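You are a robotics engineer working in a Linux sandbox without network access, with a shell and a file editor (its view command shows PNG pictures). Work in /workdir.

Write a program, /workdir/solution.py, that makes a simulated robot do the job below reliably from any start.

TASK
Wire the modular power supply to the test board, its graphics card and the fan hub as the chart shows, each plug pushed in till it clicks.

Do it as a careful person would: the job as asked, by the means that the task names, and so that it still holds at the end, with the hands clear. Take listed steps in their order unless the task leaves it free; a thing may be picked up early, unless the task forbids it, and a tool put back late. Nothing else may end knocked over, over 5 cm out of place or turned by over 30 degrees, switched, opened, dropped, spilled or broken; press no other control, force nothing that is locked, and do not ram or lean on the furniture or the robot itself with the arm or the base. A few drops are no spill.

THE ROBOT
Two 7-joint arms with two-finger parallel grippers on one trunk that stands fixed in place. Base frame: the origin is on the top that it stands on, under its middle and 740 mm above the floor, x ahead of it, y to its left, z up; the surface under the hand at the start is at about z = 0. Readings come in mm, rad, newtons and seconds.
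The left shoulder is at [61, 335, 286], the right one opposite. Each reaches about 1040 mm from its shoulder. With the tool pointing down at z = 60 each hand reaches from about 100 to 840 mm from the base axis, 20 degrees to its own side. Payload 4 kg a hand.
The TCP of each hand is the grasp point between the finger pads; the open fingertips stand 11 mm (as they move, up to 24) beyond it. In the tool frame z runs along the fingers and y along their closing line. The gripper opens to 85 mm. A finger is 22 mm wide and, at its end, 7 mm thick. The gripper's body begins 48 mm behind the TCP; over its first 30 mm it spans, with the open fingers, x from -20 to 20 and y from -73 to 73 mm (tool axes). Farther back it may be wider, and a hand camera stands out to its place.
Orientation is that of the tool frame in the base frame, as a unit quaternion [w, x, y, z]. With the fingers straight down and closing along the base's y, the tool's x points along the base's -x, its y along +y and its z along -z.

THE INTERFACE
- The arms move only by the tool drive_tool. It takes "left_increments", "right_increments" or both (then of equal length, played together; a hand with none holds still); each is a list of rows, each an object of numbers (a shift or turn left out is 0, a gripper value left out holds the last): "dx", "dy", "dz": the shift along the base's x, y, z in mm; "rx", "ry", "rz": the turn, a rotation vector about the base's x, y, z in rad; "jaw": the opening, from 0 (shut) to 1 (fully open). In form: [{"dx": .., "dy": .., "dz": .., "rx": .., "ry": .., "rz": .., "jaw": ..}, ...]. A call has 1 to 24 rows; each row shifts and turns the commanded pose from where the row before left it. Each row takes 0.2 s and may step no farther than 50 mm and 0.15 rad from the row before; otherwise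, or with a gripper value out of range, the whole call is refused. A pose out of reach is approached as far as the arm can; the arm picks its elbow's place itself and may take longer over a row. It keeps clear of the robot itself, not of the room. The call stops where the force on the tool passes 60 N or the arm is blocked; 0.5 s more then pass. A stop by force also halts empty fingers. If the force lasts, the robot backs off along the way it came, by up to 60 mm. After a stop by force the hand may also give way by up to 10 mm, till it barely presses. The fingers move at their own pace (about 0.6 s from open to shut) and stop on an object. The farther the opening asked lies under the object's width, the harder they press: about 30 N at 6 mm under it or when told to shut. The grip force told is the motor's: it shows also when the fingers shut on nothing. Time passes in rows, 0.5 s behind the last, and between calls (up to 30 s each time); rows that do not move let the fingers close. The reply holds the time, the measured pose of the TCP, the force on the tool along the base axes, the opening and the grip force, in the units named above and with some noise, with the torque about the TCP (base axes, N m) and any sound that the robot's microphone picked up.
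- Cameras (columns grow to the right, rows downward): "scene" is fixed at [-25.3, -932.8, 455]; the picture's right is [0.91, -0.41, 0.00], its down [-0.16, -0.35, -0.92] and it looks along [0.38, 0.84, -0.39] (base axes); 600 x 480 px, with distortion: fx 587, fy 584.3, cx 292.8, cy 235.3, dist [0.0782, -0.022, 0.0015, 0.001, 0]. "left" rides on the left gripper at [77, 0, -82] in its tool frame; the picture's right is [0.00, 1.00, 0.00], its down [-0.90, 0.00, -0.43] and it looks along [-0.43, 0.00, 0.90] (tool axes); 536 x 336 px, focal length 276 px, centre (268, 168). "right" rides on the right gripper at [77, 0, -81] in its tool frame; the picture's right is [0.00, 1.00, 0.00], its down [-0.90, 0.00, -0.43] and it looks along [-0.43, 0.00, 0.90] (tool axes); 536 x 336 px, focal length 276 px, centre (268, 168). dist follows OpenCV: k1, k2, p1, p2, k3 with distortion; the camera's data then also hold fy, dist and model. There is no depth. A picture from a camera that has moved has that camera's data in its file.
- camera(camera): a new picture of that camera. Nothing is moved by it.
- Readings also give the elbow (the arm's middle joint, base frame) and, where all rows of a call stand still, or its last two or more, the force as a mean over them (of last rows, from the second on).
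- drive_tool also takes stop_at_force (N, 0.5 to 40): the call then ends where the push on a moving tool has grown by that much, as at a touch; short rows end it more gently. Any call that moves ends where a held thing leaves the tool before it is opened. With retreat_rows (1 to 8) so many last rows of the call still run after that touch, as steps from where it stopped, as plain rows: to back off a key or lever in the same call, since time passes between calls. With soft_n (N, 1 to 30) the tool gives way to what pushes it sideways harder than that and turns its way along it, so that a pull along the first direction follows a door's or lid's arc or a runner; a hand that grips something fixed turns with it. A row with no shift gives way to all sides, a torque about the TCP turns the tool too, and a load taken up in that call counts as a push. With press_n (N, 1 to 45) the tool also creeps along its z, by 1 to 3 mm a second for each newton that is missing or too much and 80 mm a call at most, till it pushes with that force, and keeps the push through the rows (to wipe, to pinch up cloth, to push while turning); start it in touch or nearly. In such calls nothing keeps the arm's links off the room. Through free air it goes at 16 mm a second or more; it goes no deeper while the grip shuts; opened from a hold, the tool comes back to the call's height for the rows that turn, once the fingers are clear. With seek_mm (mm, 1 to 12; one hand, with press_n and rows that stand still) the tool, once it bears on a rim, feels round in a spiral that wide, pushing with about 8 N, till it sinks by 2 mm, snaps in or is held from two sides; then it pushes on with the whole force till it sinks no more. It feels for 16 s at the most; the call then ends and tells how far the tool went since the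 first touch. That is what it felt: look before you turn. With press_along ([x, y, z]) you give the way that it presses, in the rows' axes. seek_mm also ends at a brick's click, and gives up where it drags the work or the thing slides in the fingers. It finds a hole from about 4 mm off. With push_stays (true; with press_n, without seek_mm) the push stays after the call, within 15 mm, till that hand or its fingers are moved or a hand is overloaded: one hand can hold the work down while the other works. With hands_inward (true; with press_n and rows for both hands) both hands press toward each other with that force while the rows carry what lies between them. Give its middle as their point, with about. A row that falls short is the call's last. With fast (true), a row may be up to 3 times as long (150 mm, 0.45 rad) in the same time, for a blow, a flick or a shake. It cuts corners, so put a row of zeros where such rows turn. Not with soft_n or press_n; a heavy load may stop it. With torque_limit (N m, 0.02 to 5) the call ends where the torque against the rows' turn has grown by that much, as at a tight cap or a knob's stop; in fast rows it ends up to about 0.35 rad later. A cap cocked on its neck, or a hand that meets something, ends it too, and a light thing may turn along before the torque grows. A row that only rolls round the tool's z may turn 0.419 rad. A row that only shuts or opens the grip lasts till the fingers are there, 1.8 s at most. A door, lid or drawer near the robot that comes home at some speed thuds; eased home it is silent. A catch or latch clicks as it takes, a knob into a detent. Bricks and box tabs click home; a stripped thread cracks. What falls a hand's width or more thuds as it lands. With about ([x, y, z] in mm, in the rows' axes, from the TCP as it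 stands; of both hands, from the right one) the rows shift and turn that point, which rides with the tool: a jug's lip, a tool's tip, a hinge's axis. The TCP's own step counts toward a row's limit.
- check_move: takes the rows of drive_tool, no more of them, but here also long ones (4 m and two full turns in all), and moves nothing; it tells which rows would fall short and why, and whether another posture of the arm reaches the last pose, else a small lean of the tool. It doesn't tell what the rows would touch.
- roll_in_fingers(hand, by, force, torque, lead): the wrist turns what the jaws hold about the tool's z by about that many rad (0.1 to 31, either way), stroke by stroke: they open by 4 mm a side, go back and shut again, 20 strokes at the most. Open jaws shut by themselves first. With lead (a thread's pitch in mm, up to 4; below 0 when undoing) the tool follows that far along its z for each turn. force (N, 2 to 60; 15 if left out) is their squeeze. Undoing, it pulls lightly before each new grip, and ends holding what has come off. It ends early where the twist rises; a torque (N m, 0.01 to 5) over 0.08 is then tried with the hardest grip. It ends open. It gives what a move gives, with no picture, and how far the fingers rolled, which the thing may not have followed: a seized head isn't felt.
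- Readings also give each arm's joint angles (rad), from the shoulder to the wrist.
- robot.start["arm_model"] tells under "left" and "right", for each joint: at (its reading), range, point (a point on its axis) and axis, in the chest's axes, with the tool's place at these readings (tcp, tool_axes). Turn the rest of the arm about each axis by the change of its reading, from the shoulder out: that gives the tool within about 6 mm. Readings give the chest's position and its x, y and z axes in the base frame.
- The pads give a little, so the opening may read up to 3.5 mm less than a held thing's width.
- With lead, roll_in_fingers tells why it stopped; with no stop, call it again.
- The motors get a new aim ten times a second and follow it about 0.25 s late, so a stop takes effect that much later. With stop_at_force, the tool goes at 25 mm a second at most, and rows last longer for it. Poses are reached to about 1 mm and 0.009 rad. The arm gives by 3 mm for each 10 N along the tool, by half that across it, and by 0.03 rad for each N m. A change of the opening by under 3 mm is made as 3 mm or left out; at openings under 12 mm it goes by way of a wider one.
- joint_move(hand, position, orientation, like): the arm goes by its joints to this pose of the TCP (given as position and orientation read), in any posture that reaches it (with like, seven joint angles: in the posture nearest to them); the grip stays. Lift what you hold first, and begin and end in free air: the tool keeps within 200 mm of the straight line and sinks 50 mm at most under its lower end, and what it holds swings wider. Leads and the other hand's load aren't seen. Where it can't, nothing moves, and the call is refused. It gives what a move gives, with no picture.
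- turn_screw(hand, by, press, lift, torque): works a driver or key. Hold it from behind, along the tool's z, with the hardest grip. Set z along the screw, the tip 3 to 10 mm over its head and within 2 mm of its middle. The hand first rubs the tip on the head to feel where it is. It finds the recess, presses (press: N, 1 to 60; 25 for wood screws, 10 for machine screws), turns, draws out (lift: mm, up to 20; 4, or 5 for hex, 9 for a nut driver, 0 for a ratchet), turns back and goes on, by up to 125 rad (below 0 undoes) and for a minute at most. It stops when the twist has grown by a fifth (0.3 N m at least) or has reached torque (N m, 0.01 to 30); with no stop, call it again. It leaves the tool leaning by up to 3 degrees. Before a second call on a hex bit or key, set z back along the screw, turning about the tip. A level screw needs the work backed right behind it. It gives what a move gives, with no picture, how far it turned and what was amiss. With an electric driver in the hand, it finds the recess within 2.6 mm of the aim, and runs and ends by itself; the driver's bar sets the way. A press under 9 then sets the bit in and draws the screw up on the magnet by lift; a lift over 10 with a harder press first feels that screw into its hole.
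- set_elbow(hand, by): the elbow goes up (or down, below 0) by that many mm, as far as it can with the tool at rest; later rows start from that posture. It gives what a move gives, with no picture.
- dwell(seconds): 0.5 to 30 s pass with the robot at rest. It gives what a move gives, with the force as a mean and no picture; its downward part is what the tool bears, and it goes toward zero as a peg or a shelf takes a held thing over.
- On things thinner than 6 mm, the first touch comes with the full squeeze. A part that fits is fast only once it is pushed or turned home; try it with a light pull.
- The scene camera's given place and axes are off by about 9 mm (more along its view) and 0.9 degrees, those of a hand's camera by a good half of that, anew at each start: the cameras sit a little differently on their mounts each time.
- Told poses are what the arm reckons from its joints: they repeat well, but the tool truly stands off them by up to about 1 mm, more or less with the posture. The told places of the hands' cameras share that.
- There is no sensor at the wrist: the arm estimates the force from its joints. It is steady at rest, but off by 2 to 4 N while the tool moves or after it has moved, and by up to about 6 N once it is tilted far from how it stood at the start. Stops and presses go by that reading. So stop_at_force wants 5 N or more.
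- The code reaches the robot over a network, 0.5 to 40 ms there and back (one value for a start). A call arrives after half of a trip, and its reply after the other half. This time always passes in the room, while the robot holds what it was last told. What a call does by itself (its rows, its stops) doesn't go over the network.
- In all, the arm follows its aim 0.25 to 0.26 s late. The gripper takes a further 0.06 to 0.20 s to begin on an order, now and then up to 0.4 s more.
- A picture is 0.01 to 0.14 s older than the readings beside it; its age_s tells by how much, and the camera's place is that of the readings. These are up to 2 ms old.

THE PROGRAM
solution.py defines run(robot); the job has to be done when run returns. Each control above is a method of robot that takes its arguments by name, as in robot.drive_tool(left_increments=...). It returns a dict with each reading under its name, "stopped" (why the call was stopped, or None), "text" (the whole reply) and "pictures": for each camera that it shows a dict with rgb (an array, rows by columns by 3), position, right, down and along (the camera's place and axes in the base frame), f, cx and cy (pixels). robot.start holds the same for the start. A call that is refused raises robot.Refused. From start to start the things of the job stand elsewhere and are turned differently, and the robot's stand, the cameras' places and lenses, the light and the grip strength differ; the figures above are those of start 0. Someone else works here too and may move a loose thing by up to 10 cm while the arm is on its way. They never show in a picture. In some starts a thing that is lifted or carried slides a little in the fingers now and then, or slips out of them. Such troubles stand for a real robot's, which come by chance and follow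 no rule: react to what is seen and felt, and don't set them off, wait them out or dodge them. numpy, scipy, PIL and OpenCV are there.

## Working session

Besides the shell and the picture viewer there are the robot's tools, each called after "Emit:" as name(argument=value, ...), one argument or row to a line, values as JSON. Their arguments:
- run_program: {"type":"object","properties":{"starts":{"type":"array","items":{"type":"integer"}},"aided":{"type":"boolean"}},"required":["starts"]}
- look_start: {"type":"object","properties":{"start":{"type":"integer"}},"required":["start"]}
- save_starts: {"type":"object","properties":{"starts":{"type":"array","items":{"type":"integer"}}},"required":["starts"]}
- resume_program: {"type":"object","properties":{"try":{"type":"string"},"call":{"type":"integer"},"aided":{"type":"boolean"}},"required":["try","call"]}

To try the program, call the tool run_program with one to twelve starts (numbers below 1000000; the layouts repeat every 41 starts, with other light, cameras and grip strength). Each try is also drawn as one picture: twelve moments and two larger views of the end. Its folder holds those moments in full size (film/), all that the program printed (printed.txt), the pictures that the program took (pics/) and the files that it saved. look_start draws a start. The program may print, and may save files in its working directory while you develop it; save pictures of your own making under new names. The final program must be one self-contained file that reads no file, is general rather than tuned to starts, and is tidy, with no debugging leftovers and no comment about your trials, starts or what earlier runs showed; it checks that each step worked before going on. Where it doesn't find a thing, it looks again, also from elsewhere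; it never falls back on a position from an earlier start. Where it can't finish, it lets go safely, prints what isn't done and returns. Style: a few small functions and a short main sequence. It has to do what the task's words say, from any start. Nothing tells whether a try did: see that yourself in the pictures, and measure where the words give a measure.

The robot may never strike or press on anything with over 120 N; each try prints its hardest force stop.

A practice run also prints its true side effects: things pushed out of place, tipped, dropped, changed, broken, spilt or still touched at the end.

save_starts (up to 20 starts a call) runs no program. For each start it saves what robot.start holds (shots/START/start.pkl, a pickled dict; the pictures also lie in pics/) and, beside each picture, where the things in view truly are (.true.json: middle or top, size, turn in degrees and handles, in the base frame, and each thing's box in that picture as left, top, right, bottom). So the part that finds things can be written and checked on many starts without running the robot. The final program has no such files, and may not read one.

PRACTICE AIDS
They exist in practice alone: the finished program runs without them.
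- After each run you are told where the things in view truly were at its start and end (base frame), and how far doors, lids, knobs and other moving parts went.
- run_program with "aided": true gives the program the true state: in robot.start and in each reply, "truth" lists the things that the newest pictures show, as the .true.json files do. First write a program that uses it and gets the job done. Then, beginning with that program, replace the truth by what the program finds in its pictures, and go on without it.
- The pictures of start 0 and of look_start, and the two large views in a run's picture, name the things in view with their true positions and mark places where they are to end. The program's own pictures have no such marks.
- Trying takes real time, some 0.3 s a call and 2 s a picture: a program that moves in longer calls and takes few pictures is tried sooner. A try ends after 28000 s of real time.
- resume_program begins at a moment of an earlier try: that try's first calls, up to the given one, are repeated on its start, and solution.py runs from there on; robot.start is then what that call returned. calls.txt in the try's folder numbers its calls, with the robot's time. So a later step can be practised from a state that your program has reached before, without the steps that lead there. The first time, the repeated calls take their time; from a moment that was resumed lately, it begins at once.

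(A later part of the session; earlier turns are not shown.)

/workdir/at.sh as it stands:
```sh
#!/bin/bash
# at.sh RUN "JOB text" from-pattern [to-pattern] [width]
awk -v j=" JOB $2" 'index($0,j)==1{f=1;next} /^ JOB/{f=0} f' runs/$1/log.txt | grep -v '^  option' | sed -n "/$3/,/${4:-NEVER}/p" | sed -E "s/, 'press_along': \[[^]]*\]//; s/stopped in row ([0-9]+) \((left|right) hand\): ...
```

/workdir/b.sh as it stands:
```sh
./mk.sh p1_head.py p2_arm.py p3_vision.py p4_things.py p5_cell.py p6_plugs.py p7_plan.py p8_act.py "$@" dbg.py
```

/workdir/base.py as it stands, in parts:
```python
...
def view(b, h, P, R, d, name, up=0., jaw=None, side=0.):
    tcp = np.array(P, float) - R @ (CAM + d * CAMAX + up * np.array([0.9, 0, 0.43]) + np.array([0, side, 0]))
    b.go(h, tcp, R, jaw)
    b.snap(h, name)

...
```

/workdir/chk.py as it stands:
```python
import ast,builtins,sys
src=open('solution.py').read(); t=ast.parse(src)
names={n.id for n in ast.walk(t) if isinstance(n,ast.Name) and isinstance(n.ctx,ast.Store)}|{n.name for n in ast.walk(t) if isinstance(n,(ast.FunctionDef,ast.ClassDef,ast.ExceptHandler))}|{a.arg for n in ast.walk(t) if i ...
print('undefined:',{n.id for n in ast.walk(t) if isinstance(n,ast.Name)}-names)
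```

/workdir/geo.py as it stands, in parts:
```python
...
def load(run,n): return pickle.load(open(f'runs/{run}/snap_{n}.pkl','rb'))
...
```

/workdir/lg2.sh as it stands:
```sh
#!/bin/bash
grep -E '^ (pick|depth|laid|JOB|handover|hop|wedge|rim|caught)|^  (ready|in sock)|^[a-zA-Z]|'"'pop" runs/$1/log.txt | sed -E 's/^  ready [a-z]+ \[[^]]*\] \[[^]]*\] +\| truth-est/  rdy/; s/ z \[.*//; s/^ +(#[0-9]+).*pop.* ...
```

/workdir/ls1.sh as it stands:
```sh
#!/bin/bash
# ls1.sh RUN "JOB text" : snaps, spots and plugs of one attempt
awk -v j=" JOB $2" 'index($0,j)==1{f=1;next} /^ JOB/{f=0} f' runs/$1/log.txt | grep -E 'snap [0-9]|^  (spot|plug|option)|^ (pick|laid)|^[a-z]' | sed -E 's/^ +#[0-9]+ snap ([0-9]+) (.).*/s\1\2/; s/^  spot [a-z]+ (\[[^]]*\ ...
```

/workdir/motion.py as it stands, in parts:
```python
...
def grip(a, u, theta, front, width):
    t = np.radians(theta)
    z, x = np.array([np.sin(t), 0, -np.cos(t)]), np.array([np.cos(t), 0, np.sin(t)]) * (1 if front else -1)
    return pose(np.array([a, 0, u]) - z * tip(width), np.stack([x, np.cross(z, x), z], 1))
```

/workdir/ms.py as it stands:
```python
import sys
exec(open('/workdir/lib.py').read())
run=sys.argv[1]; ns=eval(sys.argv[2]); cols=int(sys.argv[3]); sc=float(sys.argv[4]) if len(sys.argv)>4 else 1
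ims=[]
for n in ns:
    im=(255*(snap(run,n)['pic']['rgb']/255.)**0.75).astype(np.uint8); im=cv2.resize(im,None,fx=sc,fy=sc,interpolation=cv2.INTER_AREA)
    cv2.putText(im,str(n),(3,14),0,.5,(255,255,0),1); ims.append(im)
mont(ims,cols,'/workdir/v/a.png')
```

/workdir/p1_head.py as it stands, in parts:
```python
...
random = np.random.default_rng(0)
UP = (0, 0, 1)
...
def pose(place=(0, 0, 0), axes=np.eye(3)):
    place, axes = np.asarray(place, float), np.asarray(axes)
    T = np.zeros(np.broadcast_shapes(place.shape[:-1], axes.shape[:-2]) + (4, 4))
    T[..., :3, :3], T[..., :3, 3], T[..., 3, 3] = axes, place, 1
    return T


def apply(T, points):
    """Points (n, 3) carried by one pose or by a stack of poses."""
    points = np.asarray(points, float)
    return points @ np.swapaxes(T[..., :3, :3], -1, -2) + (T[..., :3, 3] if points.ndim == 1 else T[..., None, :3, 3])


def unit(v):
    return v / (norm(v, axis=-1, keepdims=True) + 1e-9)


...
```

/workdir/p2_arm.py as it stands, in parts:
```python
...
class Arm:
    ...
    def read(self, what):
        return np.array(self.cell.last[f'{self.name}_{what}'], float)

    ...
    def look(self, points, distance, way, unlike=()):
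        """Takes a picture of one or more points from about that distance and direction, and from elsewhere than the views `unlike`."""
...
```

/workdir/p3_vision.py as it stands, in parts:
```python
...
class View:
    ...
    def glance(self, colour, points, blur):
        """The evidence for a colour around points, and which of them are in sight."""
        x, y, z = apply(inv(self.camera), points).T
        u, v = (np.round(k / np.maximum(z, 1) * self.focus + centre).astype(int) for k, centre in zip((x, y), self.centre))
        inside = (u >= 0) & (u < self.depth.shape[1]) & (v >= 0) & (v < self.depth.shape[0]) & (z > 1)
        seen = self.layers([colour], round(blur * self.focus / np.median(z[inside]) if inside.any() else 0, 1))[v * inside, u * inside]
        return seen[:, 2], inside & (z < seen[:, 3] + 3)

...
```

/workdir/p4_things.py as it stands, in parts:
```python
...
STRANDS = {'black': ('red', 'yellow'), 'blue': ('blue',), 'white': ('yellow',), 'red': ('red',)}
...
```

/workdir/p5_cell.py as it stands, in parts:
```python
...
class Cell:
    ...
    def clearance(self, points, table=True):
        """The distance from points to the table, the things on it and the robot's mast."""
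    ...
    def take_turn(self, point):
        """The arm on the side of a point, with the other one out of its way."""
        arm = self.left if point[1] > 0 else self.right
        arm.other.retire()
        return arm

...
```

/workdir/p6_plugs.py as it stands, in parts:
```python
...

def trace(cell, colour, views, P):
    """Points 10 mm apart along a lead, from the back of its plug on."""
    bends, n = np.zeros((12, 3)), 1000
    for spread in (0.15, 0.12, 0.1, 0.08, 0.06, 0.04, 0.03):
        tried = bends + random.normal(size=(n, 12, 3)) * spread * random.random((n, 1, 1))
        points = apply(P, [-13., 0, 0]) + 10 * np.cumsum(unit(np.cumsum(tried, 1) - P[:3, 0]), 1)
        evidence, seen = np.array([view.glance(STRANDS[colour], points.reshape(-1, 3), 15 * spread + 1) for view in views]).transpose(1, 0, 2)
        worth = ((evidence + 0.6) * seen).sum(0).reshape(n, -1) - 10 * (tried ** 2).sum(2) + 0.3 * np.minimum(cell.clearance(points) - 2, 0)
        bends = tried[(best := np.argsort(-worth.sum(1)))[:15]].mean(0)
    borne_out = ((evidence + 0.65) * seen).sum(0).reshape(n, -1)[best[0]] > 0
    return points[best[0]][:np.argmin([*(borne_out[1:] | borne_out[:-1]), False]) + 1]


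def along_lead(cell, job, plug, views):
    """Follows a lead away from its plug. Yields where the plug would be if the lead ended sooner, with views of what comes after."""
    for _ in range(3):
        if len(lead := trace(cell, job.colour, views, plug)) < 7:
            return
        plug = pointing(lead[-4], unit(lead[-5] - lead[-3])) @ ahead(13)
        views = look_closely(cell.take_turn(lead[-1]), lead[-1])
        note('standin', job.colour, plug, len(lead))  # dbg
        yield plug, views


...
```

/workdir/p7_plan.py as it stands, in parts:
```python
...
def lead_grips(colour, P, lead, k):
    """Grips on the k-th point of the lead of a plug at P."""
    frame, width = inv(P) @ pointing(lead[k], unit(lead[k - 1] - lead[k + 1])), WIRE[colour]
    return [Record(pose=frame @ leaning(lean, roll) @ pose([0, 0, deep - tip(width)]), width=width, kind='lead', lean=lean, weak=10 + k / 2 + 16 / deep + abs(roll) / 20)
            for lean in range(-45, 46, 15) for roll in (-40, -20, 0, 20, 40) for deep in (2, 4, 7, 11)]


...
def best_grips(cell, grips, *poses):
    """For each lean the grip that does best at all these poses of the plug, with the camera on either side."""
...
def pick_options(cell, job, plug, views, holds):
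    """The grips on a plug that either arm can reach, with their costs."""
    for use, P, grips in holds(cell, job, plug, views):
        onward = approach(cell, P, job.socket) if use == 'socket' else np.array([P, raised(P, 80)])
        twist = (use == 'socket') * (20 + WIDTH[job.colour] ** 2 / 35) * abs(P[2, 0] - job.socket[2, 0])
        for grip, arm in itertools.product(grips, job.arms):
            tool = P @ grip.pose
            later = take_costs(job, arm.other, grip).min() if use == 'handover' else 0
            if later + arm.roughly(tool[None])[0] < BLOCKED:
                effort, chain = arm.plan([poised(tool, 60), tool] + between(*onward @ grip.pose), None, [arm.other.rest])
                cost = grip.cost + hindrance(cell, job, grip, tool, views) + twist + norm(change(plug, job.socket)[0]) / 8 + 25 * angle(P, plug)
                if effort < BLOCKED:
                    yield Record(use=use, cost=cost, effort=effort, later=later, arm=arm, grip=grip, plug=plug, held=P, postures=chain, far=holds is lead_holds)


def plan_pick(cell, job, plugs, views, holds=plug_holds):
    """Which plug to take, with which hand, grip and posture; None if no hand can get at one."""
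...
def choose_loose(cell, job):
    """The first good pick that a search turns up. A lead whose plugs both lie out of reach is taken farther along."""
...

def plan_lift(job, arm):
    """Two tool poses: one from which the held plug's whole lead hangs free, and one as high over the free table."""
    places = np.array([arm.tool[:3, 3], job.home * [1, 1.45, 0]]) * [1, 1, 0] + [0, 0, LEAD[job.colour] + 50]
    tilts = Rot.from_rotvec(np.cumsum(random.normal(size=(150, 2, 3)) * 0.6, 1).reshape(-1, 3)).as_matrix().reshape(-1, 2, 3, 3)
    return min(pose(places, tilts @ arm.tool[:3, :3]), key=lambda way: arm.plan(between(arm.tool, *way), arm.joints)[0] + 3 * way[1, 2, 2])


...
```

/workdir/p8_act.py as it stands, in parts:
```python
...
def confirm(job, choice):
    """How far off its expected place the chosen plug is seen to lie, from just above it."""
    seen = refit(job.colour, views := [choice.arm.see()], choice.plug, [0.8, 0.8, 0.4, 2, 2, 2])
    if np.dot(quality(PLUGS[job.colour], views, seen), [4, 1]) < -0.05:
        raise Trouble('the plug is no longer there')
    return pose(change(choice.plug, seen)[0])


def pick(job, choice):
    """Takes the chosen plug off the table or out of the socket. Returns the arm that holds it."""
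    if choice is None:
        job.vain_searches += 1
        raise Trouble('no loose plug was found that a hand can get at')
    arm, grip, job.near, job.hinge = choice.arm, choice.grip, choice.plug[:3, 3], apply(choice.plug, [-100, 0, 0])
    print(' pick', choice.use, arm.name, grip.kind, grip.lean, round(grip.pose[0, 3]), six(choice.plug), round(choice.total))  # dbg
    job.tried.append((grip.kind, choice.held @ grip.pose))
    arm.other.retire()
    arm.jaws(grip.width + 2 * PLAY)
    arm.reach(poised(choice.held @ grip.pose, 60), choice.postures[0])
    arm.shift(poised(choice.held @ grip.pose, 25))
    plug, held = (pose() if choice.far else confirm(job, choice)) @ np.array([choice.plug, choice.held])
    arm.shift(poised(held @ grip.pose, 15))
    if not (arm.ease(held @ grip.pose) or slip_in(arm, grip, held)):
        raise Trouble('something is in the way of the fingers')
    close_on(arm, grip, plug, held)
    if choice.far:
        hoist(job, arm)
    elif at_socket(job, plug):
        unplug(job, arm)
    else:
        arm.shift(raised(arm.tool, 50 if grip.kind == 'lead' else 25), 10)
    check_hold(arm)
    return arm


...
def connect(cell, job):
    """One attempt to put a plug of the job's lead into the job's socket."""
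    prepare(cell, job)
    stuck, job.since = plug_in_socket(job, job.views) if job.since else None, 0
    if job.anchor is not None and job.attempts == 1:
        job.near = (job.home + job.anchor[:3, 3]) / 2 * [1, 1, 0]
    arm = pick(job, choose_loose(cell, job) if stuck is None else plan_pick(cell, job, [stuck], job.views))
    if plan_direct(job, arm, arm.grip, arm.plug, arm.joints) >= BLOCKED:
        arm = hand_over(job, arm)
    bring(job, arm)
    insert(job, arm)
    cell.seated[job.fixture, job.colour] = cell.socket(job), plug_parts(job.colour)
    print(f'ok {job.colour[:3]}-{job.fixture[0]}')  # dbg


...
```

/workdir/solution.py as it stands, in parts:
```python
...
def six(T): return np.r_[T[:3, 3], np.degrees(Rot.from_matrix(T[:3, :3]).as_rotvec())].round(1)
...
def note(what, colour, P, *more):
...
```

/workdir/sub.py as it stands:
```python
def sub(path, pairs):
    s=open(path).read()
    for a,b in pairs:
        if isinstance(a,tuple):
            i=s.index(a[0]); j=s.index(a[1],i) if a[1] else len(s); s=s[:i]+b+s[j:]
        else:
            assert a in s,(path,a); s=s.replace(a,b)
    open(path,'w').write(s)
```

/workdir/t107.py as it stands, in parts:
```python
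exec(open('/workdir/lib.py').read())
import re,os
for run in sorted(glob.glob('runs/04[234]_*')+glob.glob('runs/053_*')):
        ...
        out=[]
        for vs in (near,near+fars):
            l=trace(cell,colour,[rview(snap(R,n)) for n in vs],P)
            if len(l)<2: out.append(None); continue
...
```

```bash
cd /workdir && ./at.sh 053_start289 "red power supply 0" "pick hand" "snap 138" 150; ./ls1.sh 053_start289 "red power supply 0" | head -1; ./ls1.sh 053_start302 "red power supply 2" | head -1; ./ls1.sh 053_start300 "red power supply 0" | head -1;  ./at.sh 053_start300 "red power supply 0" "handover [0-9]" "plug, " 150 | head -30; python3 ms.py 053_start289 "[131,132,133,134,138,139]" 3 0.9
```

```text
pick handover right flat 10 10 [318. 191.8 9.8 -97. -90.4 75.4] 97
#904 jm l 1878.2 [370.3,256.8,206.7] e 0.8 dq 0.03 F [3.2,2.0,-2.3] w 25.7 
#905 jm l 1880.4 [338.2,271.6,278.8] e 0.9 dq 0.01 F [2.5,1.2,-1.8] w 25.7 
#906 jm l 1882.4 [302.0,299.3,342.1] e 0.4 dq 0.05 F [1.4,1.3,-1.2] w 25.7 
#907 jm l 1884.4 [269.2,343.4,386.3] e 0.6 dq 0.03 F [2.7,0.0,-1.9] w 25.7 
#908 jm l 1886.4 [249.8,399.9,399.8] e 0.3 dq 0.03 F [0.6,0.2,-1.9] w 25.7 
#909 dr r 1887.1 [249.7,-550.1,399.6] F [5.1,1.5,0.9] w 28.4 0.1 
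#910 jm r 1889.2 [517.8,-242.1,380.7] e 0.8 dq 0.06 F [2.2,-0.1,0.0] w 28.4 
#911 jm r 1892.5 [312.9,217.4,224.0] e 0.8 dq 0.12 F [2.0,0.4,0.3] w 25.1 
#912 jm r 1894.9 [313.1,210.8,87.9] e 0.4 dq 0.1 F [3.9,1.5,2.1] w 25.1 
#913 dr r 1896.8 [312.9,209.8,52.6] F [1.8,2.3,1.9] w 25.1 0.0 {saf: 20} 
#914 snap 137 right
refit red [319.3 191.9 9.8] [ 98 21 -117] [-0.1 0.6 -1.1 -0.3 -1.8 1.6] 103 106 [0.33 0.51] | truth-est [-0.5 -0.6 -0.4] yaw 242.0 tilt 68 z [-3.0,28.
#915 dr r 1898.5 [314.5,209.5,42.7] F [2.3,1.5,3.2] w 25.1 0.0 {saf: 20} 
#916 dr r 1900.1 [315.0,208.2,27.7] F [3.9,1.1,1.6] w 25.1 0.2 {saf: 8} 
#917 dr r 1901.2 [314.9,208.2,28.1] F [3.8,-0.4,0.8] w 12.7 43.4 
#918 dr r 1902.8 [314.6,208.1,53.3] F [3.3,0.5,1.6] w 12.7 43.8 {saf: 20} 
handover 26 [ 369.9 -121.1 204.5 -27.7 28.5 4. ]
#919 jm r 1912.6 [314.7,208.4,153.4] e 0.3 dq 0.11 F [5.4,0.4,0.6] w 12.7 
#920 jm r 1914.4 [331.3,120.8,167.4] e 0.7 dq 0.04 F [4.1,3.5,1.1] w 12.7 
#921 jm r 1916.0 [348.7,33.8,182.0] e 0.5 dq 0.05 F [2.2,2.9,1.5] w 12.7 
#922 jm r 1917.5 [365.8,-52.9,195.6] e 1.4 dq 0.04 F [3.2,4.4,-0.4] w 12.4 
#923 jm r 1919.2 [383.3,-141.0,211.0] e 0.5 dq 0.05 F [2.4,4.7,-3.0] w 12.4 
#924 dr l 1920.1 [250.5,399.6,399.9] F [1.3,-0.4,-1.1] w 35.6 0.0 
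#925 jm l 1922.2 [323.8,149.4,373.2] e 0.8 dq 0.01 F [1.6,1.1,-1.2] w 35.6 
#926 jm l 1924.3 [341.2,-87.7,284.9] e 0.7 dq 0.01 F [0.0,1.7,0.1] w 35.6 
#927 snap 138 right
s131r s132r s133l s134l spot[317. 188.8 13. ] s135l s136l 
s133r s134r s135l s136l spot[171.5 222. 12. ] s137l s138l 
s401r s402r s403l s404l spot[340.8 202.5 13.1] s405l s406l 
handover 28 [ 370.1 -110.2 202.2 -29.8 25.5 27.7]
#2982 jm r 6003.7 [337.2,223.8,153.1] e 0.6 dq 0.11 F [1.0,0.6,-2.5] w 8.2 
#2983 jm r 6005.7 [350.0,136.4,167.8] e 0.6 dq 0.08 F [-0.1,0.6,-1.0] w 8.2 
#2984 jm r 6007.3 [363.7,48.7,181.9] e 0.4 dq 0.04 F [0.1,0.9,0.2] w 8.2 
#2985 jm r 6008.9 [377.6,-39.1,195.3] e 0.5 dq 0.07 F [-0.6,2.0,1.6] w 8.2 
#2986 jm r 6010.4 [391.0,-127.1,209.1] e 0.8 dq 0.06 F [-0.1,2.0,0.7] w 8.2 
#2987 dr l 6011.4 [250.0,399.6,400.2] F [0.5,0.5,1.4] w 35.7 0.0 
#2988 jm l 6013.2 [332.6,148.9,371.0] e 0.6 dq 0.01 F [1.6,1.0,1.4] w 35.7 
#2989 jm l 6015.3 [336.3,-94.8,286.3] e 0.5 dq 0.04 F [-0.7,1.0,2.4] w 35.7 
#2990 snap 408 right
#2991 snap 409 left
refit red [ 369.1 -108.5 203.1] [ 21 33 -26] [-1.1 1.4 2.1 -0.6 2. -0.2] -18 -7 [0.09 0.19] | truth-est [ 0.9 0.4 -0.8] yaw 43.0 tilt 58 z [190.0,226.
#2992 dr l 6018.9 [356.1,-94.1,249.9] F [-2.0,2.2,2.3] w 35.7 0.0 {saf: 20} 
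#2993 snap 410 right
#2994 snap 411 left
refit red [ 368.4 -108.1 203.6] [ 21 32 -26] [-0.8 0.6 0.4 -0.2 -0.6 0.3] -5 -5 [0.1 0.17] | truth-est [ 2.4 -0.7 -0.8] yaw 43.0 tilt 58 z [190.0,226.
#2995 dr l 6021.5 [354.2,-101.7,240.2] F [-1.8,2.2,3.0] w 35.7 0.4 {saf: 20} 
take 20 [-0.9 -0. -0.3] -5 [5.3]
#2996 dr l 6023.0 [354.6,-104.9,228.5] F [-1.4,4.3,4.0] w 36.0 0.9 {saf: 8} 
#2997 dr l 6026.1 [352.3,-105.6,228.4] F [-6.8,4.8,2.8] w 18.0 31.9 
#2998 dr r 6027.1 [390.5,-125.7,210.4] F [1.4,2.6,2.4] w 22.8 1.4 
#2999 dr r 6028.4 [405.4,-141.1,212.1] F [-0.8,1.2,0.9] w 22.4 0.0 {saf: 20} 
#3000 dr r 6031.2 [413.7,-170.3,259.6] F [-0.3,0.8,0.2] w 22.4 0.0 {saf: 12} 
#3001 dr r 6033.9 [418.4,-185.8,311.8] F [0.3,0.9,-0.2] w 22.4 0.1 {saf: 12} 
#3002 dr r 6038.6 [398.3,-287.4,320.6] F [1.2,3.2,0.9] w 22.4 0.0 {saf: 16} 
#3003 dr r 6042.4 [372.7,-365.1,331.6] F [0.3,2.5,0.2] w 22.4 0.1 {saf: 16} 
#3004 jm r 6044.0 [322.6,-479.2,354.0] e 1.0 dq 0.08 F [0.5,1.7,-0.3] w 22.4 
#3005 jm r 6045.5 [249.7,-549.9,400.0] e 0.3 dq 0.07 F [0.8,0.3,-1.2] w 22.4 
red plug,power supply: the plug slipped out of the fingers
```

View /workdir/v/a.png

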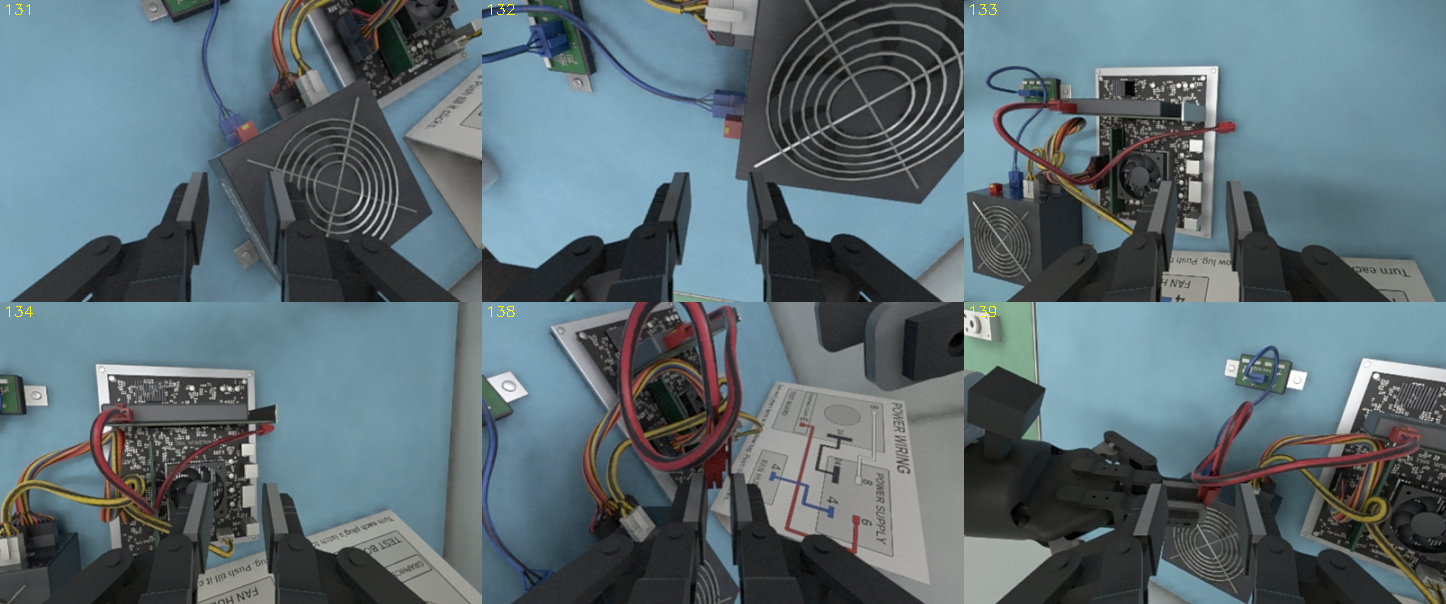

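```bash
cd /workdir && cat > t108.py <<'EOF'
exec(open('/workdir/lib.py').read())
for run,name,near in (('053_start289','white',(464,117,42)),('053_start300','white',(464,117,42)),('053_start310','white',(418,-107,66)),('053_start325','white',(414,67,42)),('053_start325','red',(249,-38,126))):
    last=None; out=[]
    for f in sorted(glob.glob(f'runs/{run}/snap_*.pkl')):
        s=pickle.load(open(f,'rb'))
        for t in s['truth'] or []:
            if t['name'].startswith(name) and 'plug' in t['name'] and norm(np.subtract(t['centre'],near))<12:
                k=(tuple(np.round(t['centre']).astype(int).tolist()),t['tilt'])
                if last is None or norm(np.subtract(k[0],last[0]))>1.1 or abs(k[1]-last[1])>2: out.append(f"{f[-7:-4]}:{k}"); last=k
    print(run,name,' '.join(out),'last',k)
EOF
python3 t108.py; ./lg2.sh 053_start289 | grep "whi-" | cut -c1-250
cat > t109.py <<'EOF'
def trace2(cell, colour, views, P, blur=2., stiff=10):
    paths, ways, worth, n = apply(P, [[[-13., 0, 0]]]), -P[None, :3, 0], np.zeros((1, 1)), 6000
    for _ in range(12):
        old, bends = random.integers(len(paths), size=n), random.normal(size=(n, 3)) * 0.15
        ways = unit(ways[old] + bends)
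        points = paths[old, -1] + 10 * ways
        evidence, seen = np.array([view.glance(STRANDS[colour], points, blur) for view in views]).transpose(1, 0, 2)
        worth = np.c_[worth[old], ((evidence + 0.6) * seen).sum(0) - stiff * (bends ** 2).sum(1) + 0.3 * np.minimum(cell.clearance(points) - 2, 0)]
        best = np.argsort(-worth.sum(1))[:400]
        paths, ways, worth = np.concatenate([paths[old], points[:, None]], 1)[best], ways[best], worth[best]
    ok = worth[0, 1:] > -0.3
    return paths[:10].mean(0)[1:][:np.argmin([*(ok[1:] | ok[:-1]), False]) + 1]
EOF
sed -e 's/^import re,os/import re,os\nexec(open("t109.py").read())/' -e 's/for vs in (near,near+fars):/cf=[int(x) for x in re.findall(r"snap (\\d+)",blk[m.end():])[:1]]\n        if int(m.group(3))>-55: continue\n        for vs in (near,near+fars[-2:],near+fars[-2:]+cf):/' -e 's/l=trace(/l=trace2(/' t107.py > t110.py; timeout 500 python3 t110.py
```

```text
053_start289 white 074:((463, 117, 42), 1) 138:((463, 116, 43), 6) 170:((465, 116, 44), 8) last ((465, 116, 44), 8)
053_start300 white 252:((464, 117, 42), 0) 320:((464, 118, 42), 3) 364:((462, 116, 44), 7) 375:((463, 116, 43), 6) last ((463, 116, 43), 5)
053_start310 white 094:((419, -107, 66), 91) 138:((418, -107, 65), 94) 139:((418, -107, 67), 86) 159:((418, -107, 65), 92) 160:((418, -107, 64), 95) last ((418, -107, 64), 95)
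053_start325 white 082:((413, 67, 42), 2) last ((413, 67, 42), 4)
053_start325 red 102:((249, -38, 126), 1) 118:((248, -38, 126), 5) last ((248, -38, 126), 5)
 |handover l nose 0 55 |handover 21 |rdy [-0.6 0.4 -0.5] y0 t1 |rim -1.0~4.4 |d8.5 T |ok whi-t
 |table l lead -15 179 |XX whi-p plug must be taken anew |laid 380 311
 |handover l flat -170 88 |handover 24 |rdy [-0.1 0.8 -0.2] y0 t92 |rdy [-0.4 0.8 0.1] y0 t92 |rim -0.8~4.2 |d8.4 T |ok whi-p |in?0.91,-0.7 |in?0.67,-0.6
042_start168 blue -121 w 4.8 plug must be 2 2 [[0, 1, -2], [0, 2, -2], [0, 1, -1]]
042_start192 red -70 w 0.0 jaws missed  2 2 [[0, 2, -14], [1, 2, -10], [-1, 8, -59]]
042_start192 red -58 w 5.5 plug must be 2 2 [[-3, -2, -11], [-9, -1, -6], [-8, 0, -7]]
043_start205 red -91 w 6.1 plug must be 2 2 [[0, 2, -30], [-1, 0, -14], [1, 1, -12]]
043_start216 red -73 w 0.0 jaws missed  2 2 [[0, 0, -11], [-13, 4, -10], [-12, 7, -23]]
043_start221 white -96 w 0.0 jaws missed  2 2 [[1, 4, -19], [4, -10, -24], [2, -12, -22]]
043_start221 white -120 w 0.0 jaws missed  2 4 [[1, 0, 4], [0, 0, 2], [1, 0, 1]]
043_start221 white -85 w 0.0 jaws missed  4 2 [[1, -1, -4], [1, -2, 0], [1, -2, 0]]
043_start221 white -80 w 6.8 plug must be 2 2 [[0, 11, -13], [0, 9, -12], [0, 5, -8]]
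043_start221 white -98 w 6.1 plug must be 2 2 [[0, 3, -5], [1, -1, 1], [0, 1, -1]]
043_start221 white -73 w 6.8 plug must be 2 2 [[0, -14, -39], [0, -9, -39], [-1, -8, -30]]
043_start243 red -70 w 4.4 plug must be 4 2 [[0, 6, 2], [1, 6, 2], [0, 8, 5]]
044_start255 red -89 w 0.0 jaws missed  2 2 [[0, 10, -29], [0, -9, 8], [1, -11, 15]]
044_start255 red -119 w 0.0 jaws missed  2 2 [[48, 14, 38], [0, 2, 15], [-1, 2, 18]]
044_start265 red -93 w 4.7 plug must be 2 2 [[0, 2, -12], [1, -5, 3], [0, -5, 4]]
044_start282 red -57 w 5.5 plug must be 2 6 [[0, -1, -3], [0, 1, -10], [-1, 2, -1]]
044_start282 red -91 w 0.0 jaws missed  2 2 [[-1, 0, -12], [1, 0, -9], [0, 1, 0]]
044_start282 red -110 w 5.9 plug must be 4 2 [[0, 0, -1], [-1, 0, 0], [-1, 0, -1]]
053_start289 red -102 w 5.1 plug must be 2 2 [[-1, -3, 10], [-5, 8, -60], [-3, 6, -58]]
053_start300 white -89 w 0.0 jaws missed  2 6 [[1, 6, 2], [0, 3, -8], [-1, 4, -13]]
053_start300 white -85 w 0.0 jaws missed  2 2 [[-1, 0, -9], [0, 3, -2], [0, 1, -6]]
053_start300 white -104 w 0.0 jaws missed  2 2 [[0, 1, -4], [-4, -4, -22], [-6, -3, -22]]
053_start300 white -89 w 0.0 jaws missed  2 2 [[-57, 0, 74], [0, -2, -8], [-1, -2, -8]]
053_start300 white -80 w 0.0 jaws missed  2 2 [[0, 3, -4], [1, 6, -2], [1, 6, -2]]
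053_start300 red -99 w 0.0 jaws missed  2 2 [[0, 1, -10], [0, -3, 7], [0, 6, -40]]
053_start300 red -117 w 0.0 jaws missed  2 2 [[0, -1, -5], [1, -3, 18], [1, -4, 16]]
053_start300 red -86 w 0.0 jaws missed  2 2 [[1, 1, -7], [-1, -1, 6], [0, 0, 6]]
053_start300 red -106 w 0.0 jaws missed  2 2 [[0, 0, -15], [1, -6, 11], [0, -8, 10]]
053_start300 red -82 w 0.0 jaws missed  2 2 [[0, 0, -2], [-1, 1, -6], [1, 3, 5]]
053_start300 red -113 w 0.0 jaws missed  2 2 [[0, -7, -2], [7, 6, -33], [1, -21, 19]]
053_start311 white -112 w 7.1 plug must be 2 2 [[-1, 0, -4], [-1, 0, -3], [0, 0, -3]]
053_start315 red -86 w 5.2 plug must be 2 2 [[-1, 4, -32], [-24, 10, -26], [-1, 0, -6]]
```

```bash
cd /workdir && cat > e_tr.py <<'EOF'
from sub import sub
sub('p6_plugs.py', [
(("def trace(cell", "def along_lead"), '''def trace(cell, colour, views, P):
    """Points 10 mm apart along a lead, from the back of its plug on. The likeliest courses are grown point by point."""
    courses, ways, worth, n = apply(P, [[[-13., 0, 0]]]), -P[None, :3, 0], np.zeros((1, 1)), 6000
    for _ in range(12):
        old, bends = random.integers(len(courses), size=n), random.normal(size=(n, 3)) * 0.15
        ways = unit(ways[old] + bends)
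        points = courses[old, -1] + 10 * ways
        evidence, seen = np.array([view.glance(STRANDS[colour], points, 2) for view in views]).transpose(1, 0, 2)
        worth = np.c_[worth[old], ((evidence + 0.6) * seen).sum(0) - 10 * (bends ** 2).sum(1) + 0.3 * np.minimum(cell.clearance(points) - 2, 0)]
        best = np.argsort(-worth.sum(1))[:400]
        courses, ways, worth = np.concatenate([courses[old], points[:, None]], 1)[best], ways[best], worth[best]
    borne_out = worth[0, 1:] > -0.1
    return courses[:10].mean(0)[1:][:np.argmin([*(borne_out[1:] | borne_out[:-1]), False]) + 1]


'''),
])
sub('p7_plan.py', [
("postures=chain, far=holds is lead_holds)", "postures=chain, views=views, holds=holds)"),
("def plan_lift(job, arm):", '''def reconsider(cell, job, choice):
    """A pick far along the lead is planned anew, after looks from both sides of the lead that tell how high it runs."""
    if choice is None or norm(choice.grip.pose[:3, 3]) < 55:
        return choice
    start, end = apply(choice.plug, [(0, 0, 0), choice.grip.pose[:3, 3]])
    arm, across = cell.take_turn(end), unit(np.cross(UP, end - start))
    views = [arm.look([(start + end) / 2, end], 165, UP + 0.55 * side * across) for side in (-1, 1)]
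    return plan_pick(cell, job, [choice.plug], choice.views + views, choice.holds)


def plan_lift(job, arm):'''),
])
sub('p8_act.py', [
("    plug, held = (pose() if choice.far else confirm(job, choice))", "    far = choice.holds is lead_holds\n    plug, held = (pose() if far else confirm(job, choice))"),
("    if choice.far:\n", "    if far:\n"),
("pick(job, choose_loose(cell, job) if stuck is None", "pick(job, reconsider(cell, job, choose_loose(cell, job)) if stuck is None"),
])
EOF
python3 e_tr.py; grep -n "\.far" p*.py; cat > xl.py <<'EOF'

WIRING = (('red', 'test board'), ('red', 'power supply'))
_plug_holds, _work_on = plug_holds, work_on
def forced(cell, job, plug, views):
    if job.anchor is not None and job.attempts <= 3:
        lead = trace(cell, job.colour, views, plug)
        print('  trace', len(views), lead[2::3].round().tolist())
        for k in range(6, len(lead) - 1):
            yield 'table', plug, best_grips(cell, lead_grips(job.colour, plug, lead, k), plug)[:8]
    else:
        yield from _plug_holds(cell, job, plug, views)
plan_pick.__defaults__ = (forced,)
ATTEMPTS = 3
EOF
./b.sh xl.py && python3 chk.py
```

```text
undefined: set()
```

Emit:
run_program(
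  starts=[330,341,343,351,356],
  aided=true,
)

```text
start 330: the program ran to its end; ended at 1109 s after 623 calls; force stops 0; side effects: none; picture: runs/054_start330/film.png
truly, at the start (base frame, mm): twenty-four-pin power lead middle [281.0, -302.0, 6.0]; black twenty-four-pin plug middle [354.0, -228.0, 7.0], turned -69.0 degrees; black twenty-four-pin plug middle [384.0, -309.0, 7.0], turned -69.0 degrees; eight-pin power lead middle [220.0, 249.0, 4.0]; white eight-pin plug middle [336.0, 263.0, 7.0], turned -96.0 degrees; white eight-pin plug middle [331.0, 212.0, 7.0], turned -96.0 degrees; six-pin power lead middle [236.0, 339.0, 4.0]; red six-pin plug middle [318.0, 412.0, 7.0], turned -62.0 degrees; red six-pin plug middle [342.0, 368.0, 7.0], turned -62.0 degrees; four-pin power lead middle [462.0, -406.0, 3.0]; blue four-pin plug middle [553.0, -436.0, 7.0], turned -125.0 degrees; blue four-pin plug middle [522.0, -480.0, 7.0], turned -125.0 degrees; wiring chart middle [599.0, 243.0, 133.0], turned -82.0 degrees
truly, at the end (base frame, mm): twenty-four-pin power lead middle [281.0, -302.0, 6.0]; black twenty-four-pin plug middle [354.0, -228.0, 7.0], turned -69.0 degrees; black twenty-four-pin plug middle [384.0, -309.0, 7.0], turned -69.0 degrees; eight-pin power lead middle [220.0, 247.0, 4.0]; white eight-pin plug middle [336.0, 255.0, 7.0], turned -99.0 degrees; white eight-pin plug middle [331.0, 212.0, 7.0], turned -96.0 degrees; six-pin power lead middle [356.0, 45.0, 104.0]; red six-pin plug middle [356.0, 177.0, 17.0], turned 96.0 degrees; red six-pin plug middle [299.0, 13.0, 126.0], turned 90.0 degrees; four-pin power lead middle [462.0, -406.0, 3.0]; blue four-pin plug middle [553.0, -436.0, 7.0], turned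 -125.0 degrees; blue four-pin plug middle [522.0, -480.0, 7.0], turned -125.0 degrees
1 ok; 0 pops; red-p:no loose plug was found that a; red-p:no loose plug was found that a; red-p:no loose plug was found that a

start 341: the program ran to its end; ended at 601 s after 322 calls; force stops 0; side effects: none; picture: runs/054_start341/film.png
truly, at the start (base frame, mm): twenty-four-pin power lead middle [354.0, -301.0, 6.0]; black twenty-four-pin plug middle [454.0, -271.0, 7.0], turned -98.0 degrees; black twenty-four-pin plug middle [442.0, -357.0, 7.0], turned -98.0 degrees; eight-pin power lead middle [285.0, 211.0, 4.0]; white eight-pin plug middle [398.0, 241.0, 7.0], turned -88.0 degrees; white eight-pin plug middle [400.0, 189.0, 7.0], turned -88.0 degrees; six-pin power lead middle [278.0, 353.0, 4.0]; red six-pin plug middle [382.0, 389.0, 7.0], turned -84.0 degrees; red six-pin plug middle [387.0, 339.0, 7.0], turned -84.0 degrees; four-pin power lead middle [478.0, -365.0, 3.0]; blue four-pin plug middle [541.0, -307.0, 7.0], turned -109.0 degrees; blue four-pin plug middle [523.0, -358.0, 7.0], turned -109.0 degrees; wiring chart middle [608.0, 243.0, 133.0], turned -85.0 degrees
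truly, at the end (base frame, mm): twenty-four-pin power lead middle [354.0, -301.0, 6.0]; black twenty-four-pin plug middle [454.0, -271.0, 7.0], turned -98.0 degrees; black twenty-four-pin plug middle [442.0, -357.0, 7.0], turned -98.0 degrees; eight-pin power lead middle [285.0, 204.0, 4.0]; white eight-pin plug middle [398.0, 209.0, 7.0], turned -97.0 degrees; white eight-pin plug middle [400.0, 189.0, 7.0], turned -88.0 degrees; six-pin power lead middle [309.0, 92.0, 115.0]; red six-pin plug middle [273.0, 202.0, 19.0], turned 117.0 degrees; red six-pin plug middle [300.0, 12.0, 126.0], turned 90.0 degrees; four-pin power lead middle [478.0, -365.0, 3.0]; blue four-pin plug middle [541.0, -307.0, 7.0], turned -109.0 degrees; blue four-pin plug middle [523.0, -358.0, 7.0], turned -109.0 degrees
1 ok; 0 pops; red-p:plug must be taken anew; red-p:plug must be taken anew; red-p:jaws missed the plug

start 343: the program ran to its end; ended at 893 s after 493 calls; force stops 0; side effects: none; picture: runs/054_start343/film.png
truly, at the start (base frame, mm): twenty-four-pin power lead middle [230.0, -243.0, 6.0]; black twenty-four-pin plug middle [333.0, -247.0, 7.0], turned -117.0 degrees; black twenty-four-pin plug middle [295.0, -324.0, 7.0], turned -117.0 degrees; eight-pin power lead middle [337.0, 247.0, 8.0]; white eight-pin plug middle [457.0, 236.0, 7.0], turned -106.0 degrees; white eight-pin plug middle [436.0, 190.0, 7.0], turned -105.0 degrees; six-pin power lead middle [283.0, 282.0, 4.0]; red six-pin plug middle [351.0, 368.0, 7.0], turned -52.0 degrees; red six-pin plug middle [382.0, 329.0, 7.0], turned -52.0 degrees; four-pin power lead middle [242.0, -481.0, 3.0]; blue four-pin plug middle [332.0, -450.0, 7.0], turned -87.0 degrees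; blue four-pin plug middle [335.0, -504.0, 7.0], turned -87.0 degrees; wiring chart middle [617.0, 254.0, 133.0], turned -90.0 degrees
truly, at the end (base frame, mm): twenty-four-pin power lead middle [230.0, -243.0, 6.0]; black twenty-four-pin plug middle [333.0, -247.0, 7.0], turned -117.0 degrees; black twenty-four-pin plug middle [295.0, -324.0, 7.0], turned -117.0 degrees; eight-pin power lead middle [332.0, 194.0, 9.0]; white eight-pin plug middle [450.0, 209.0, 8.0], turned 99.0 degrees; white eight-pin plug middle [436.0, 186.0, 8.0], turned 74.0 degrees; six-pin power lead middle [339.0, 69.0, 94.0]; red six-pin plug middle [328.0, 221.0, 11.0], turned 156.0 degrees; red six-pin plug middle [300.0, 12.0, 126.0], turned 90.0 degrees; four-pin power lead middle [242.0, -481.0, 3.0]; blue four-pin plug middle [332.0, -450.0, 7.0], turned -87.0 degrees; blue four-pin plug middle [335.0, -504.0, 7.0], turned -87.0 degrees
1 ok; 0 pops; red-p:no loose plug was found that a; red-p:no loose plug was found that a; red-p:no loose plug was found that a

start 351: the program ran to its end; ended at 1207 s after 639 calls; force stops 0; side effects: none; picture: runs/054_start351/film.png
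truly, at the start (base frame, mm): twenty-four-pin power lead middle [253.0, -270.0, 6.0]; black twenty-four-pin plug middle [347.0, -226.0, 7.0], turned -90.0 degrees; black twenty-four-pin plug middle [347.0, -312.0, 7.0], turned -89.0 degrees; eight-pin power lead middle [212.0, 217.0, 4.0]; white eight-pin plug middle [328.0, 240.0, 7.0], turned -92.0 degrees; white eight-pin plug middle [326.0, 188.0, 7.0], turned -92.0 degrees; six-pin power lead middle [254.0, 396.0, 4.0]; red six-pin plug middle [362.0, 415.0, 7.0], turned -93.0 degrees; red six-pin plug middle [359.0, 365.0, 7.0], turned -93.0 degrees; four-pin power lead middle [418.0, -354.0, 3.0]; blue four-pin plug middle [486.0, -287.0, 7.0], turned -62.0 degrees; blue four-pin plug middle [511.0, -335.0, 7.0], turned -62.0 degrees; wiring chart middle [612.0, 196.0, 133.0], turned -83.0 degrees
truly, at the end (base frame, mm): twenty-four-pin power lead middle [253.0, -270.0, 6.0]; black twenty-four-pin plug middle [347.0, -226.0, 7.0], turned -90.0 degrees; black twenty-four-pin plug middle [347.0, -312.0, 7.0], turned -89.0 degrees; eight-pin power lead middle [213.0, 215.0, 4.0]; white eight-pin plug middle [328.0, 185.0, 7.0], turned -90.0 degrees; six-pin power lead middle [288.0, 43.0, 80.0]; red six-pin plug middle [285.0, 195.0, 12.0], turned 101.0 degrees; red six-pin plug middle [299.0, 13.0, 126.0], turned 89.0 degrees; four-pin power lead middle [418.0, -354.0, 3.0]; blue four-pin plug middle [486.0, -287.0, 7.0], turned -62.0 degrees; blue four-pin plug middle [511.0, -335.0, 7.0], turned -62.0 degrees
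1 ok; 0 pops; red-p:no loose plug was found that a; red-p:no loose plug was found that a; red-p:jaws missed the plug

start 356: the program ran to its end; ended at 610 s after 323 calls; force stops 0; side effects: none; picture: runs/054_start356/film.png
truly, at the start (base frame, mm): twenty-four-pin power lead middle [309.0, -294.0, 6.0]; black twenty-four-pin plug middle [403.0, -251.0, 7.0], turned -90.0 degrees; black twenty-four-pin plug middle [403.0, -337.0, 7.0], turned -90.0 degrees; eight-pin power lead middle [340.0, 269.0, 4.0]; white eight-pin plug middle [454.0, 294.0, 7.0], turned -91.0 degrees; white eight-pin plug middle [454.0, 242.0, 7.0], turned -91.0 degrees; six-pin power lead middle [340.0, 421.0, 4.0]; red six-pin plug middle [442.0, 379.0, 7.0], turned -125.0 degrees; red six-pin plug middle [413.0, 339.0, 7.0], turned -125.0 degrees; four-pin power lead middle [359.0, -422.0, 3.0]; blue four-pin plug middle [454.0, -422.0, 7.0], turned -106.0 degrees; blue four-pin plug middle [439.0, -474.0, 7.0], turned -106.0 degrees; wiring chart middle [614.0, 253.0, 133.0], turned -82.0 degrees
truly, at the end (base frame, mm): twenty-four-pin power lead middle [309.0, -294.0, 6.0]; black twenty-four-pin plug middle [403.0, -251.0, 7.0], turned -90.0 degrees; black twenty-four-pin plug middle [403.0, -337.0, 7.0], turned -90.0 degrees; eight-pin power lead middle [341.0, 260.0, 4.0]; white eight-pin plug middle [455.0, 266.0, 7.0], turned -90.0 degrees; white eight-pin plug middle [454.0, 242.0, 7.0], turned -90.0 degrees; six-pin power lead middle [277.0, -7.0, 90.0]; red six-pin plug middle [199.0, -120.0, 10.0], turned -51.0 degrees; red six-pin plug middle [299.0, 12.0, 126.0], turned 91.0 degrees; four-pin power lead middle [359.0, -422.0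, 3.0]; blue four-pin plug middle [454.0, -422.0, 7.0], turned -106.0 degrees; blue four-pin plug middle [439.0, -474.0, 7.0], turned -106.0 degrees
1 ok; 0 pops; red-p:plug must be taken anew; red-p:plug must be taken anew; red-p:plug must be taken anew
```

```bash
cd /workdir; for s in 330 343 351 341; do echo == $s; awk '/JOB red power/{p=1} p' runs/054_start$s/log.txt | grep -E "JOB|trace|^ pick|plug, |^  plug|laid" | sed -E 's/\| truth-est/|/; s/ z \[.*//; s/\.0//g; s/, /,/g' | cut -c1-140 | head -16; done
```

```text
== 330
 JOB red power supply 0 connect
  plug red [354.5 177.9  16.8] [ 101   36 -113] 0 0.4 0.76 | [-0.4 -0.6  0.1] yaw 227 tilt 54
  trace 4 []
  plug red [354.5 178.   17.5] [ 101   36 -113] 0 0.42 0.76 | [-0.1  0.1  0.3] yaw 227 tilt 54
  trace 2 []
  plug red [394.6  37.7  25.7] [112  20   1] 0 0.19 -0.2 | [-13.9  99.2  95.7] yaw 180 tilt 0
  plug red [384.   55.   51.9] [112   5  18] 0 0.19 -07 | [ -6.  112.7  38.8] yaw 180 tilt 0
  plug red [398.4  16.1  35.5] [-67  11 -76] 0 0.17 -02 | [ -43.1 -102.2  -72.1] yaw 180 tilt 0
  plug red [379.1  62.3  53.4] [115  13 120] 0 0.26 07 | [ -18.9   12.7 -117.1] yaw 180 tilt 0
  plug red [365.7 111.8  51.1] [105  22 122] 0 0.24 03 | [74.6 -2.   4.2] yaw 227 tilt 54
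  plug red [388.   38.4  39.2] [117  28 -76] 0 0.19 -0.27 | [-18.1 -59.2 107.4] yaw 180 tilt 0
red plug,power supply: no loose plug was found that a hand can get at
 JOB red power supply 1 connect
  plug red [355.3 177.8  15.4] [  99   36 -109] 0 0.39 0.76 | [-0.5 -1.9 -1. ] yaw 218 tilt 53
  trace 4 []
  plug red [355.  177.8  17. ] [  99   37 -109] 0 0.42 0.76 | [ 0.4 -0.3 -0.7] yaw 218 tilt 53
== 343
 JOB red power supply 0 connect
  plug red [330.6 228.5   8.9] [92 18 28] -1.1 0.28 0.78 | [ 1.   0.6 -2.5] yaw 246 tilt 74
  trace 2 [[332,187,21],[332,159,30],[335,131,40],[342,103,49]]
  plug red [331.1 228.9   9.7] [  89   18 -120] -0.8 0.33 0.87 | [ 0.8  0.5 -0.4] yaw 246 tilt 74
  trace 2 [[332,188,22],[332,159,31],[334,131,40],[341,102,45]]
  plug red [363.5  58.3  56.7] [-58   4 111] 0 0.18 06 | [ 9.5 93.3 47.3] yaw 180 tilt 2
  plug red [357.4  77.1  48.2] [-61  -8 160] 0 0.25 07 | [ 47.3 103.  -41.8] yaw 180 tilt 2
  plug red [357.9  75.8  41.4] [-64  -6  -5] 0 0.3 0.11 | [ 48.3 -87.3  72.4] yaw 180 tilt 2
  plug red [362.4  62.2  67.7] [-61   2 -87] 0 0.17 0.11 | [ 20.3 -63.1 -78.1] yaw 180 tilt 2
  plug red [355.9  86.   31.4] [-59   3  86] 0 0.24 09 | [-118.8  -22.9  -51.8] yaw 246 tilt 74
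  plug red [356.   79.7  47.2] [-58   3 -12] 0 0.27 02 | [ 32.  -99.4  58.5] yaw 180 tilt 2
red plug,power supply: no loose plug was found that a hand can get at
 JOB red power supply 1 connect
  plug red [331.6 228.9   9.4] [  88   16 -121] -0.1 0.38 0.83 | [ 0.7 -0.1 -0.3] yaw 246 tilt 74
  trace 2 [[332,187,20],[332,159,31],[334,134,46],[340,111,64]]
  trace 4 [[332,188,22],[331,160,33],[334,132,44],[341,105,54]]
== 351
 JOB red power supply 0 connect
  plug red [283.9 202.    9.1] [ 90  19 -94] -0.1 0.38 0.73 | [0.6 0.6 0.1] yaw 190 tilt 72
  trace 2 [[283,161,23],[282,133,31],[283,103,36],[283,74,40]]
  plug red [275.3  38.7  34.1] [96 -6 92] 0 0.15 -0.11 | [-10.9  95.1  15.3] yaw 180 tilt 0
  plug red [283.4  52.8  28.1] [-88  16 -90] 0 0.18 -0 | [  21.6 -105.4   13. ] yaw 180 tilt 0
  plug red [283.7 201.8   8.9] [ 90  18 -94] -0.8 0.34 0.7 | [ 0.8  0.4 -0.1] yaw 190 tilt 72
  trace 4 [[283,161,22],[282,132,29],[283,102,34],[283,73,38]]
  plug red [286.5  36.7  29.7] [-95   1 102] 0 0.22 -0.13 | [ 30.4  91.3 -36.9] yaw 180 tilt 0
  plug red [283.8 122.2  29.5] [ 99 -14  87] 0 0.2 -01 | [ 73.4 -35.6   5.8] yaw 190 tilt 72
  plug red [284.4 141.6  20.7] [-87  -3 139] 0 0.18 05 | [-44.1  -4.6   3.3] yaw 190 tilt 72
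  plug red [283.2  36.   24. ] [83 23 26] 0 0.19 -0.13 | [-50.9  21.2  83.1] yaw 180 tilt 0
red plug,power supply: no loose plug was found that a hand can get at
 JOB red power supply 1 connect
  plug red [283.7 202.2   8.9] [ 90  18 -93] -0.9 0.36 0.67 | [ 0.4  0.5 -0.1] yaw 190 tilt 72
  trace 2 [[283,161,22],[283,132,29],[283,103,35],[283,73,38]]
  plug red [283.8 201.9   8.9] [ 90  18 -93] -0.9 0.34 0.72 | [0.7 0.4 0. ] yaw 190 tilt 72
== 341
 JOB red power supply 0 connect
  plug red [338.4 201.5  11.2] [  96   33 -122] 1.7 0.31 0.76 | [-0.5 -1.9 -0.3] yaw 237 tilt 57
  trace 2 [[342,168,38],[343,144,55],[348,116,66],[355,90,76]]
  trace 4 [[341,168,38],[344,142,51],[350,114,60],[357,85,66]]
 pick table left lead 15 -133 [ 338.4  201.5   11.2 -110.8  -88.7   85.5] 171
red plug,power supply: the plug must be taken anew
 laid [168.6 223.   13.8 -73.7 -51.8 148.4]
 JOB red power supply 1 connect
  plug red [189.9 140.1  10.6] [ 87  -7 157] -0 0.37 0.88 | [ 0.5 -0.2 -0.1] yaw 264 tilt 97
  trace 2 [[188,97,6],[188,68,5],[205,44,8],[227,24,11]]
  trace 4 [[187,98,5],[187,68,2],[203,47,15],[222,35,35]]
 pick table left lead 30 -85 [189.9 140.1  10.6 121.3 111.9  30.7] 156
red plug,power supply: the plug must be taken anew
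 laid [311.1 249.   12.6 128.1  77.3  -2.4]
 JOB red power supply 2 connect
  plug red [275.3 197.6  11. ] [-67  76  94] 0.7 0.24 0.63 | [ 0.5 -0.  -0.2] yaw 199 tilt 15
```

```bash
cd /workdir && cat > final.sh <<'EOF'
#!/bin/bash
cat p1_head.py p2_arm.py p3_vision.py p4_things.py p5_cell.py p6_plugs.py p7_plan.py p8_act.py | grep -v '# dbg$' > solution.py
python3 -m py_compile solution.py && python3 chk.py && wc -l solution.py && grep -n "dbg\|note(\|six(\|truth\|open(" solution.py
EOF
chmod +x final.sh; cat > e_tr2.py <<'EOF'
from sub import sub
sub('p6_plugs.py', [
(("def trace(cell", "def along_lead"), '''def trace(cell, colour, views, P):
    """Points 10 mm apart along a lead, from the back of its plug on. The likeliest courses are grown point by point."""
    def support(points):
        evidence, seen = np.array([view.glance(STRANDS[colour], points, 2) for view in views]).transpose(1, 0, 2)
        return ((evidence + 0.65) * seen).sum(0)
    courses, ways, worth, n = apply(P, [[[-13., 0, 0]]]), -P[None, :3, 0], np.zeros(1), 6000
    for _ in range(12):
        old, bends = random.integers(len(courses), size=n), random.normal(size=(n, 3)) * 0.15
        ways = unit(ways[old] + bends)
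        points = courses[old, -1] + 10 * ways
        worth = worth[old] + support(points) - 10 * (bends ** 2).sum(1) + 0.3 * np.minimum(cell.clearance(points) - 2, 0)
        best = np.argsort(-worth)[:400]
        courses, ways, worth = np.concatenate([courses[old], points[:, None]], 1)[best], ways[best], worth[best]
    borne_out = support(courses[0, 1:]) > 0
    return courses[0, 1:][:np.argmin([*(borne_out[1:] | borne_out[:-1]), False]) + 1]


'''),
])
EOF
python3 e_tr2.py; ./final.sh; ./ls1.sh 054_start330 "red power supply 0" | head -1 | cut -c1-200
```

```text
undefined: set()
1640 solution.py
s20r s21r s22l s23l spot[368. 125.4 39. ] s24l s25l s26l s27l 
```

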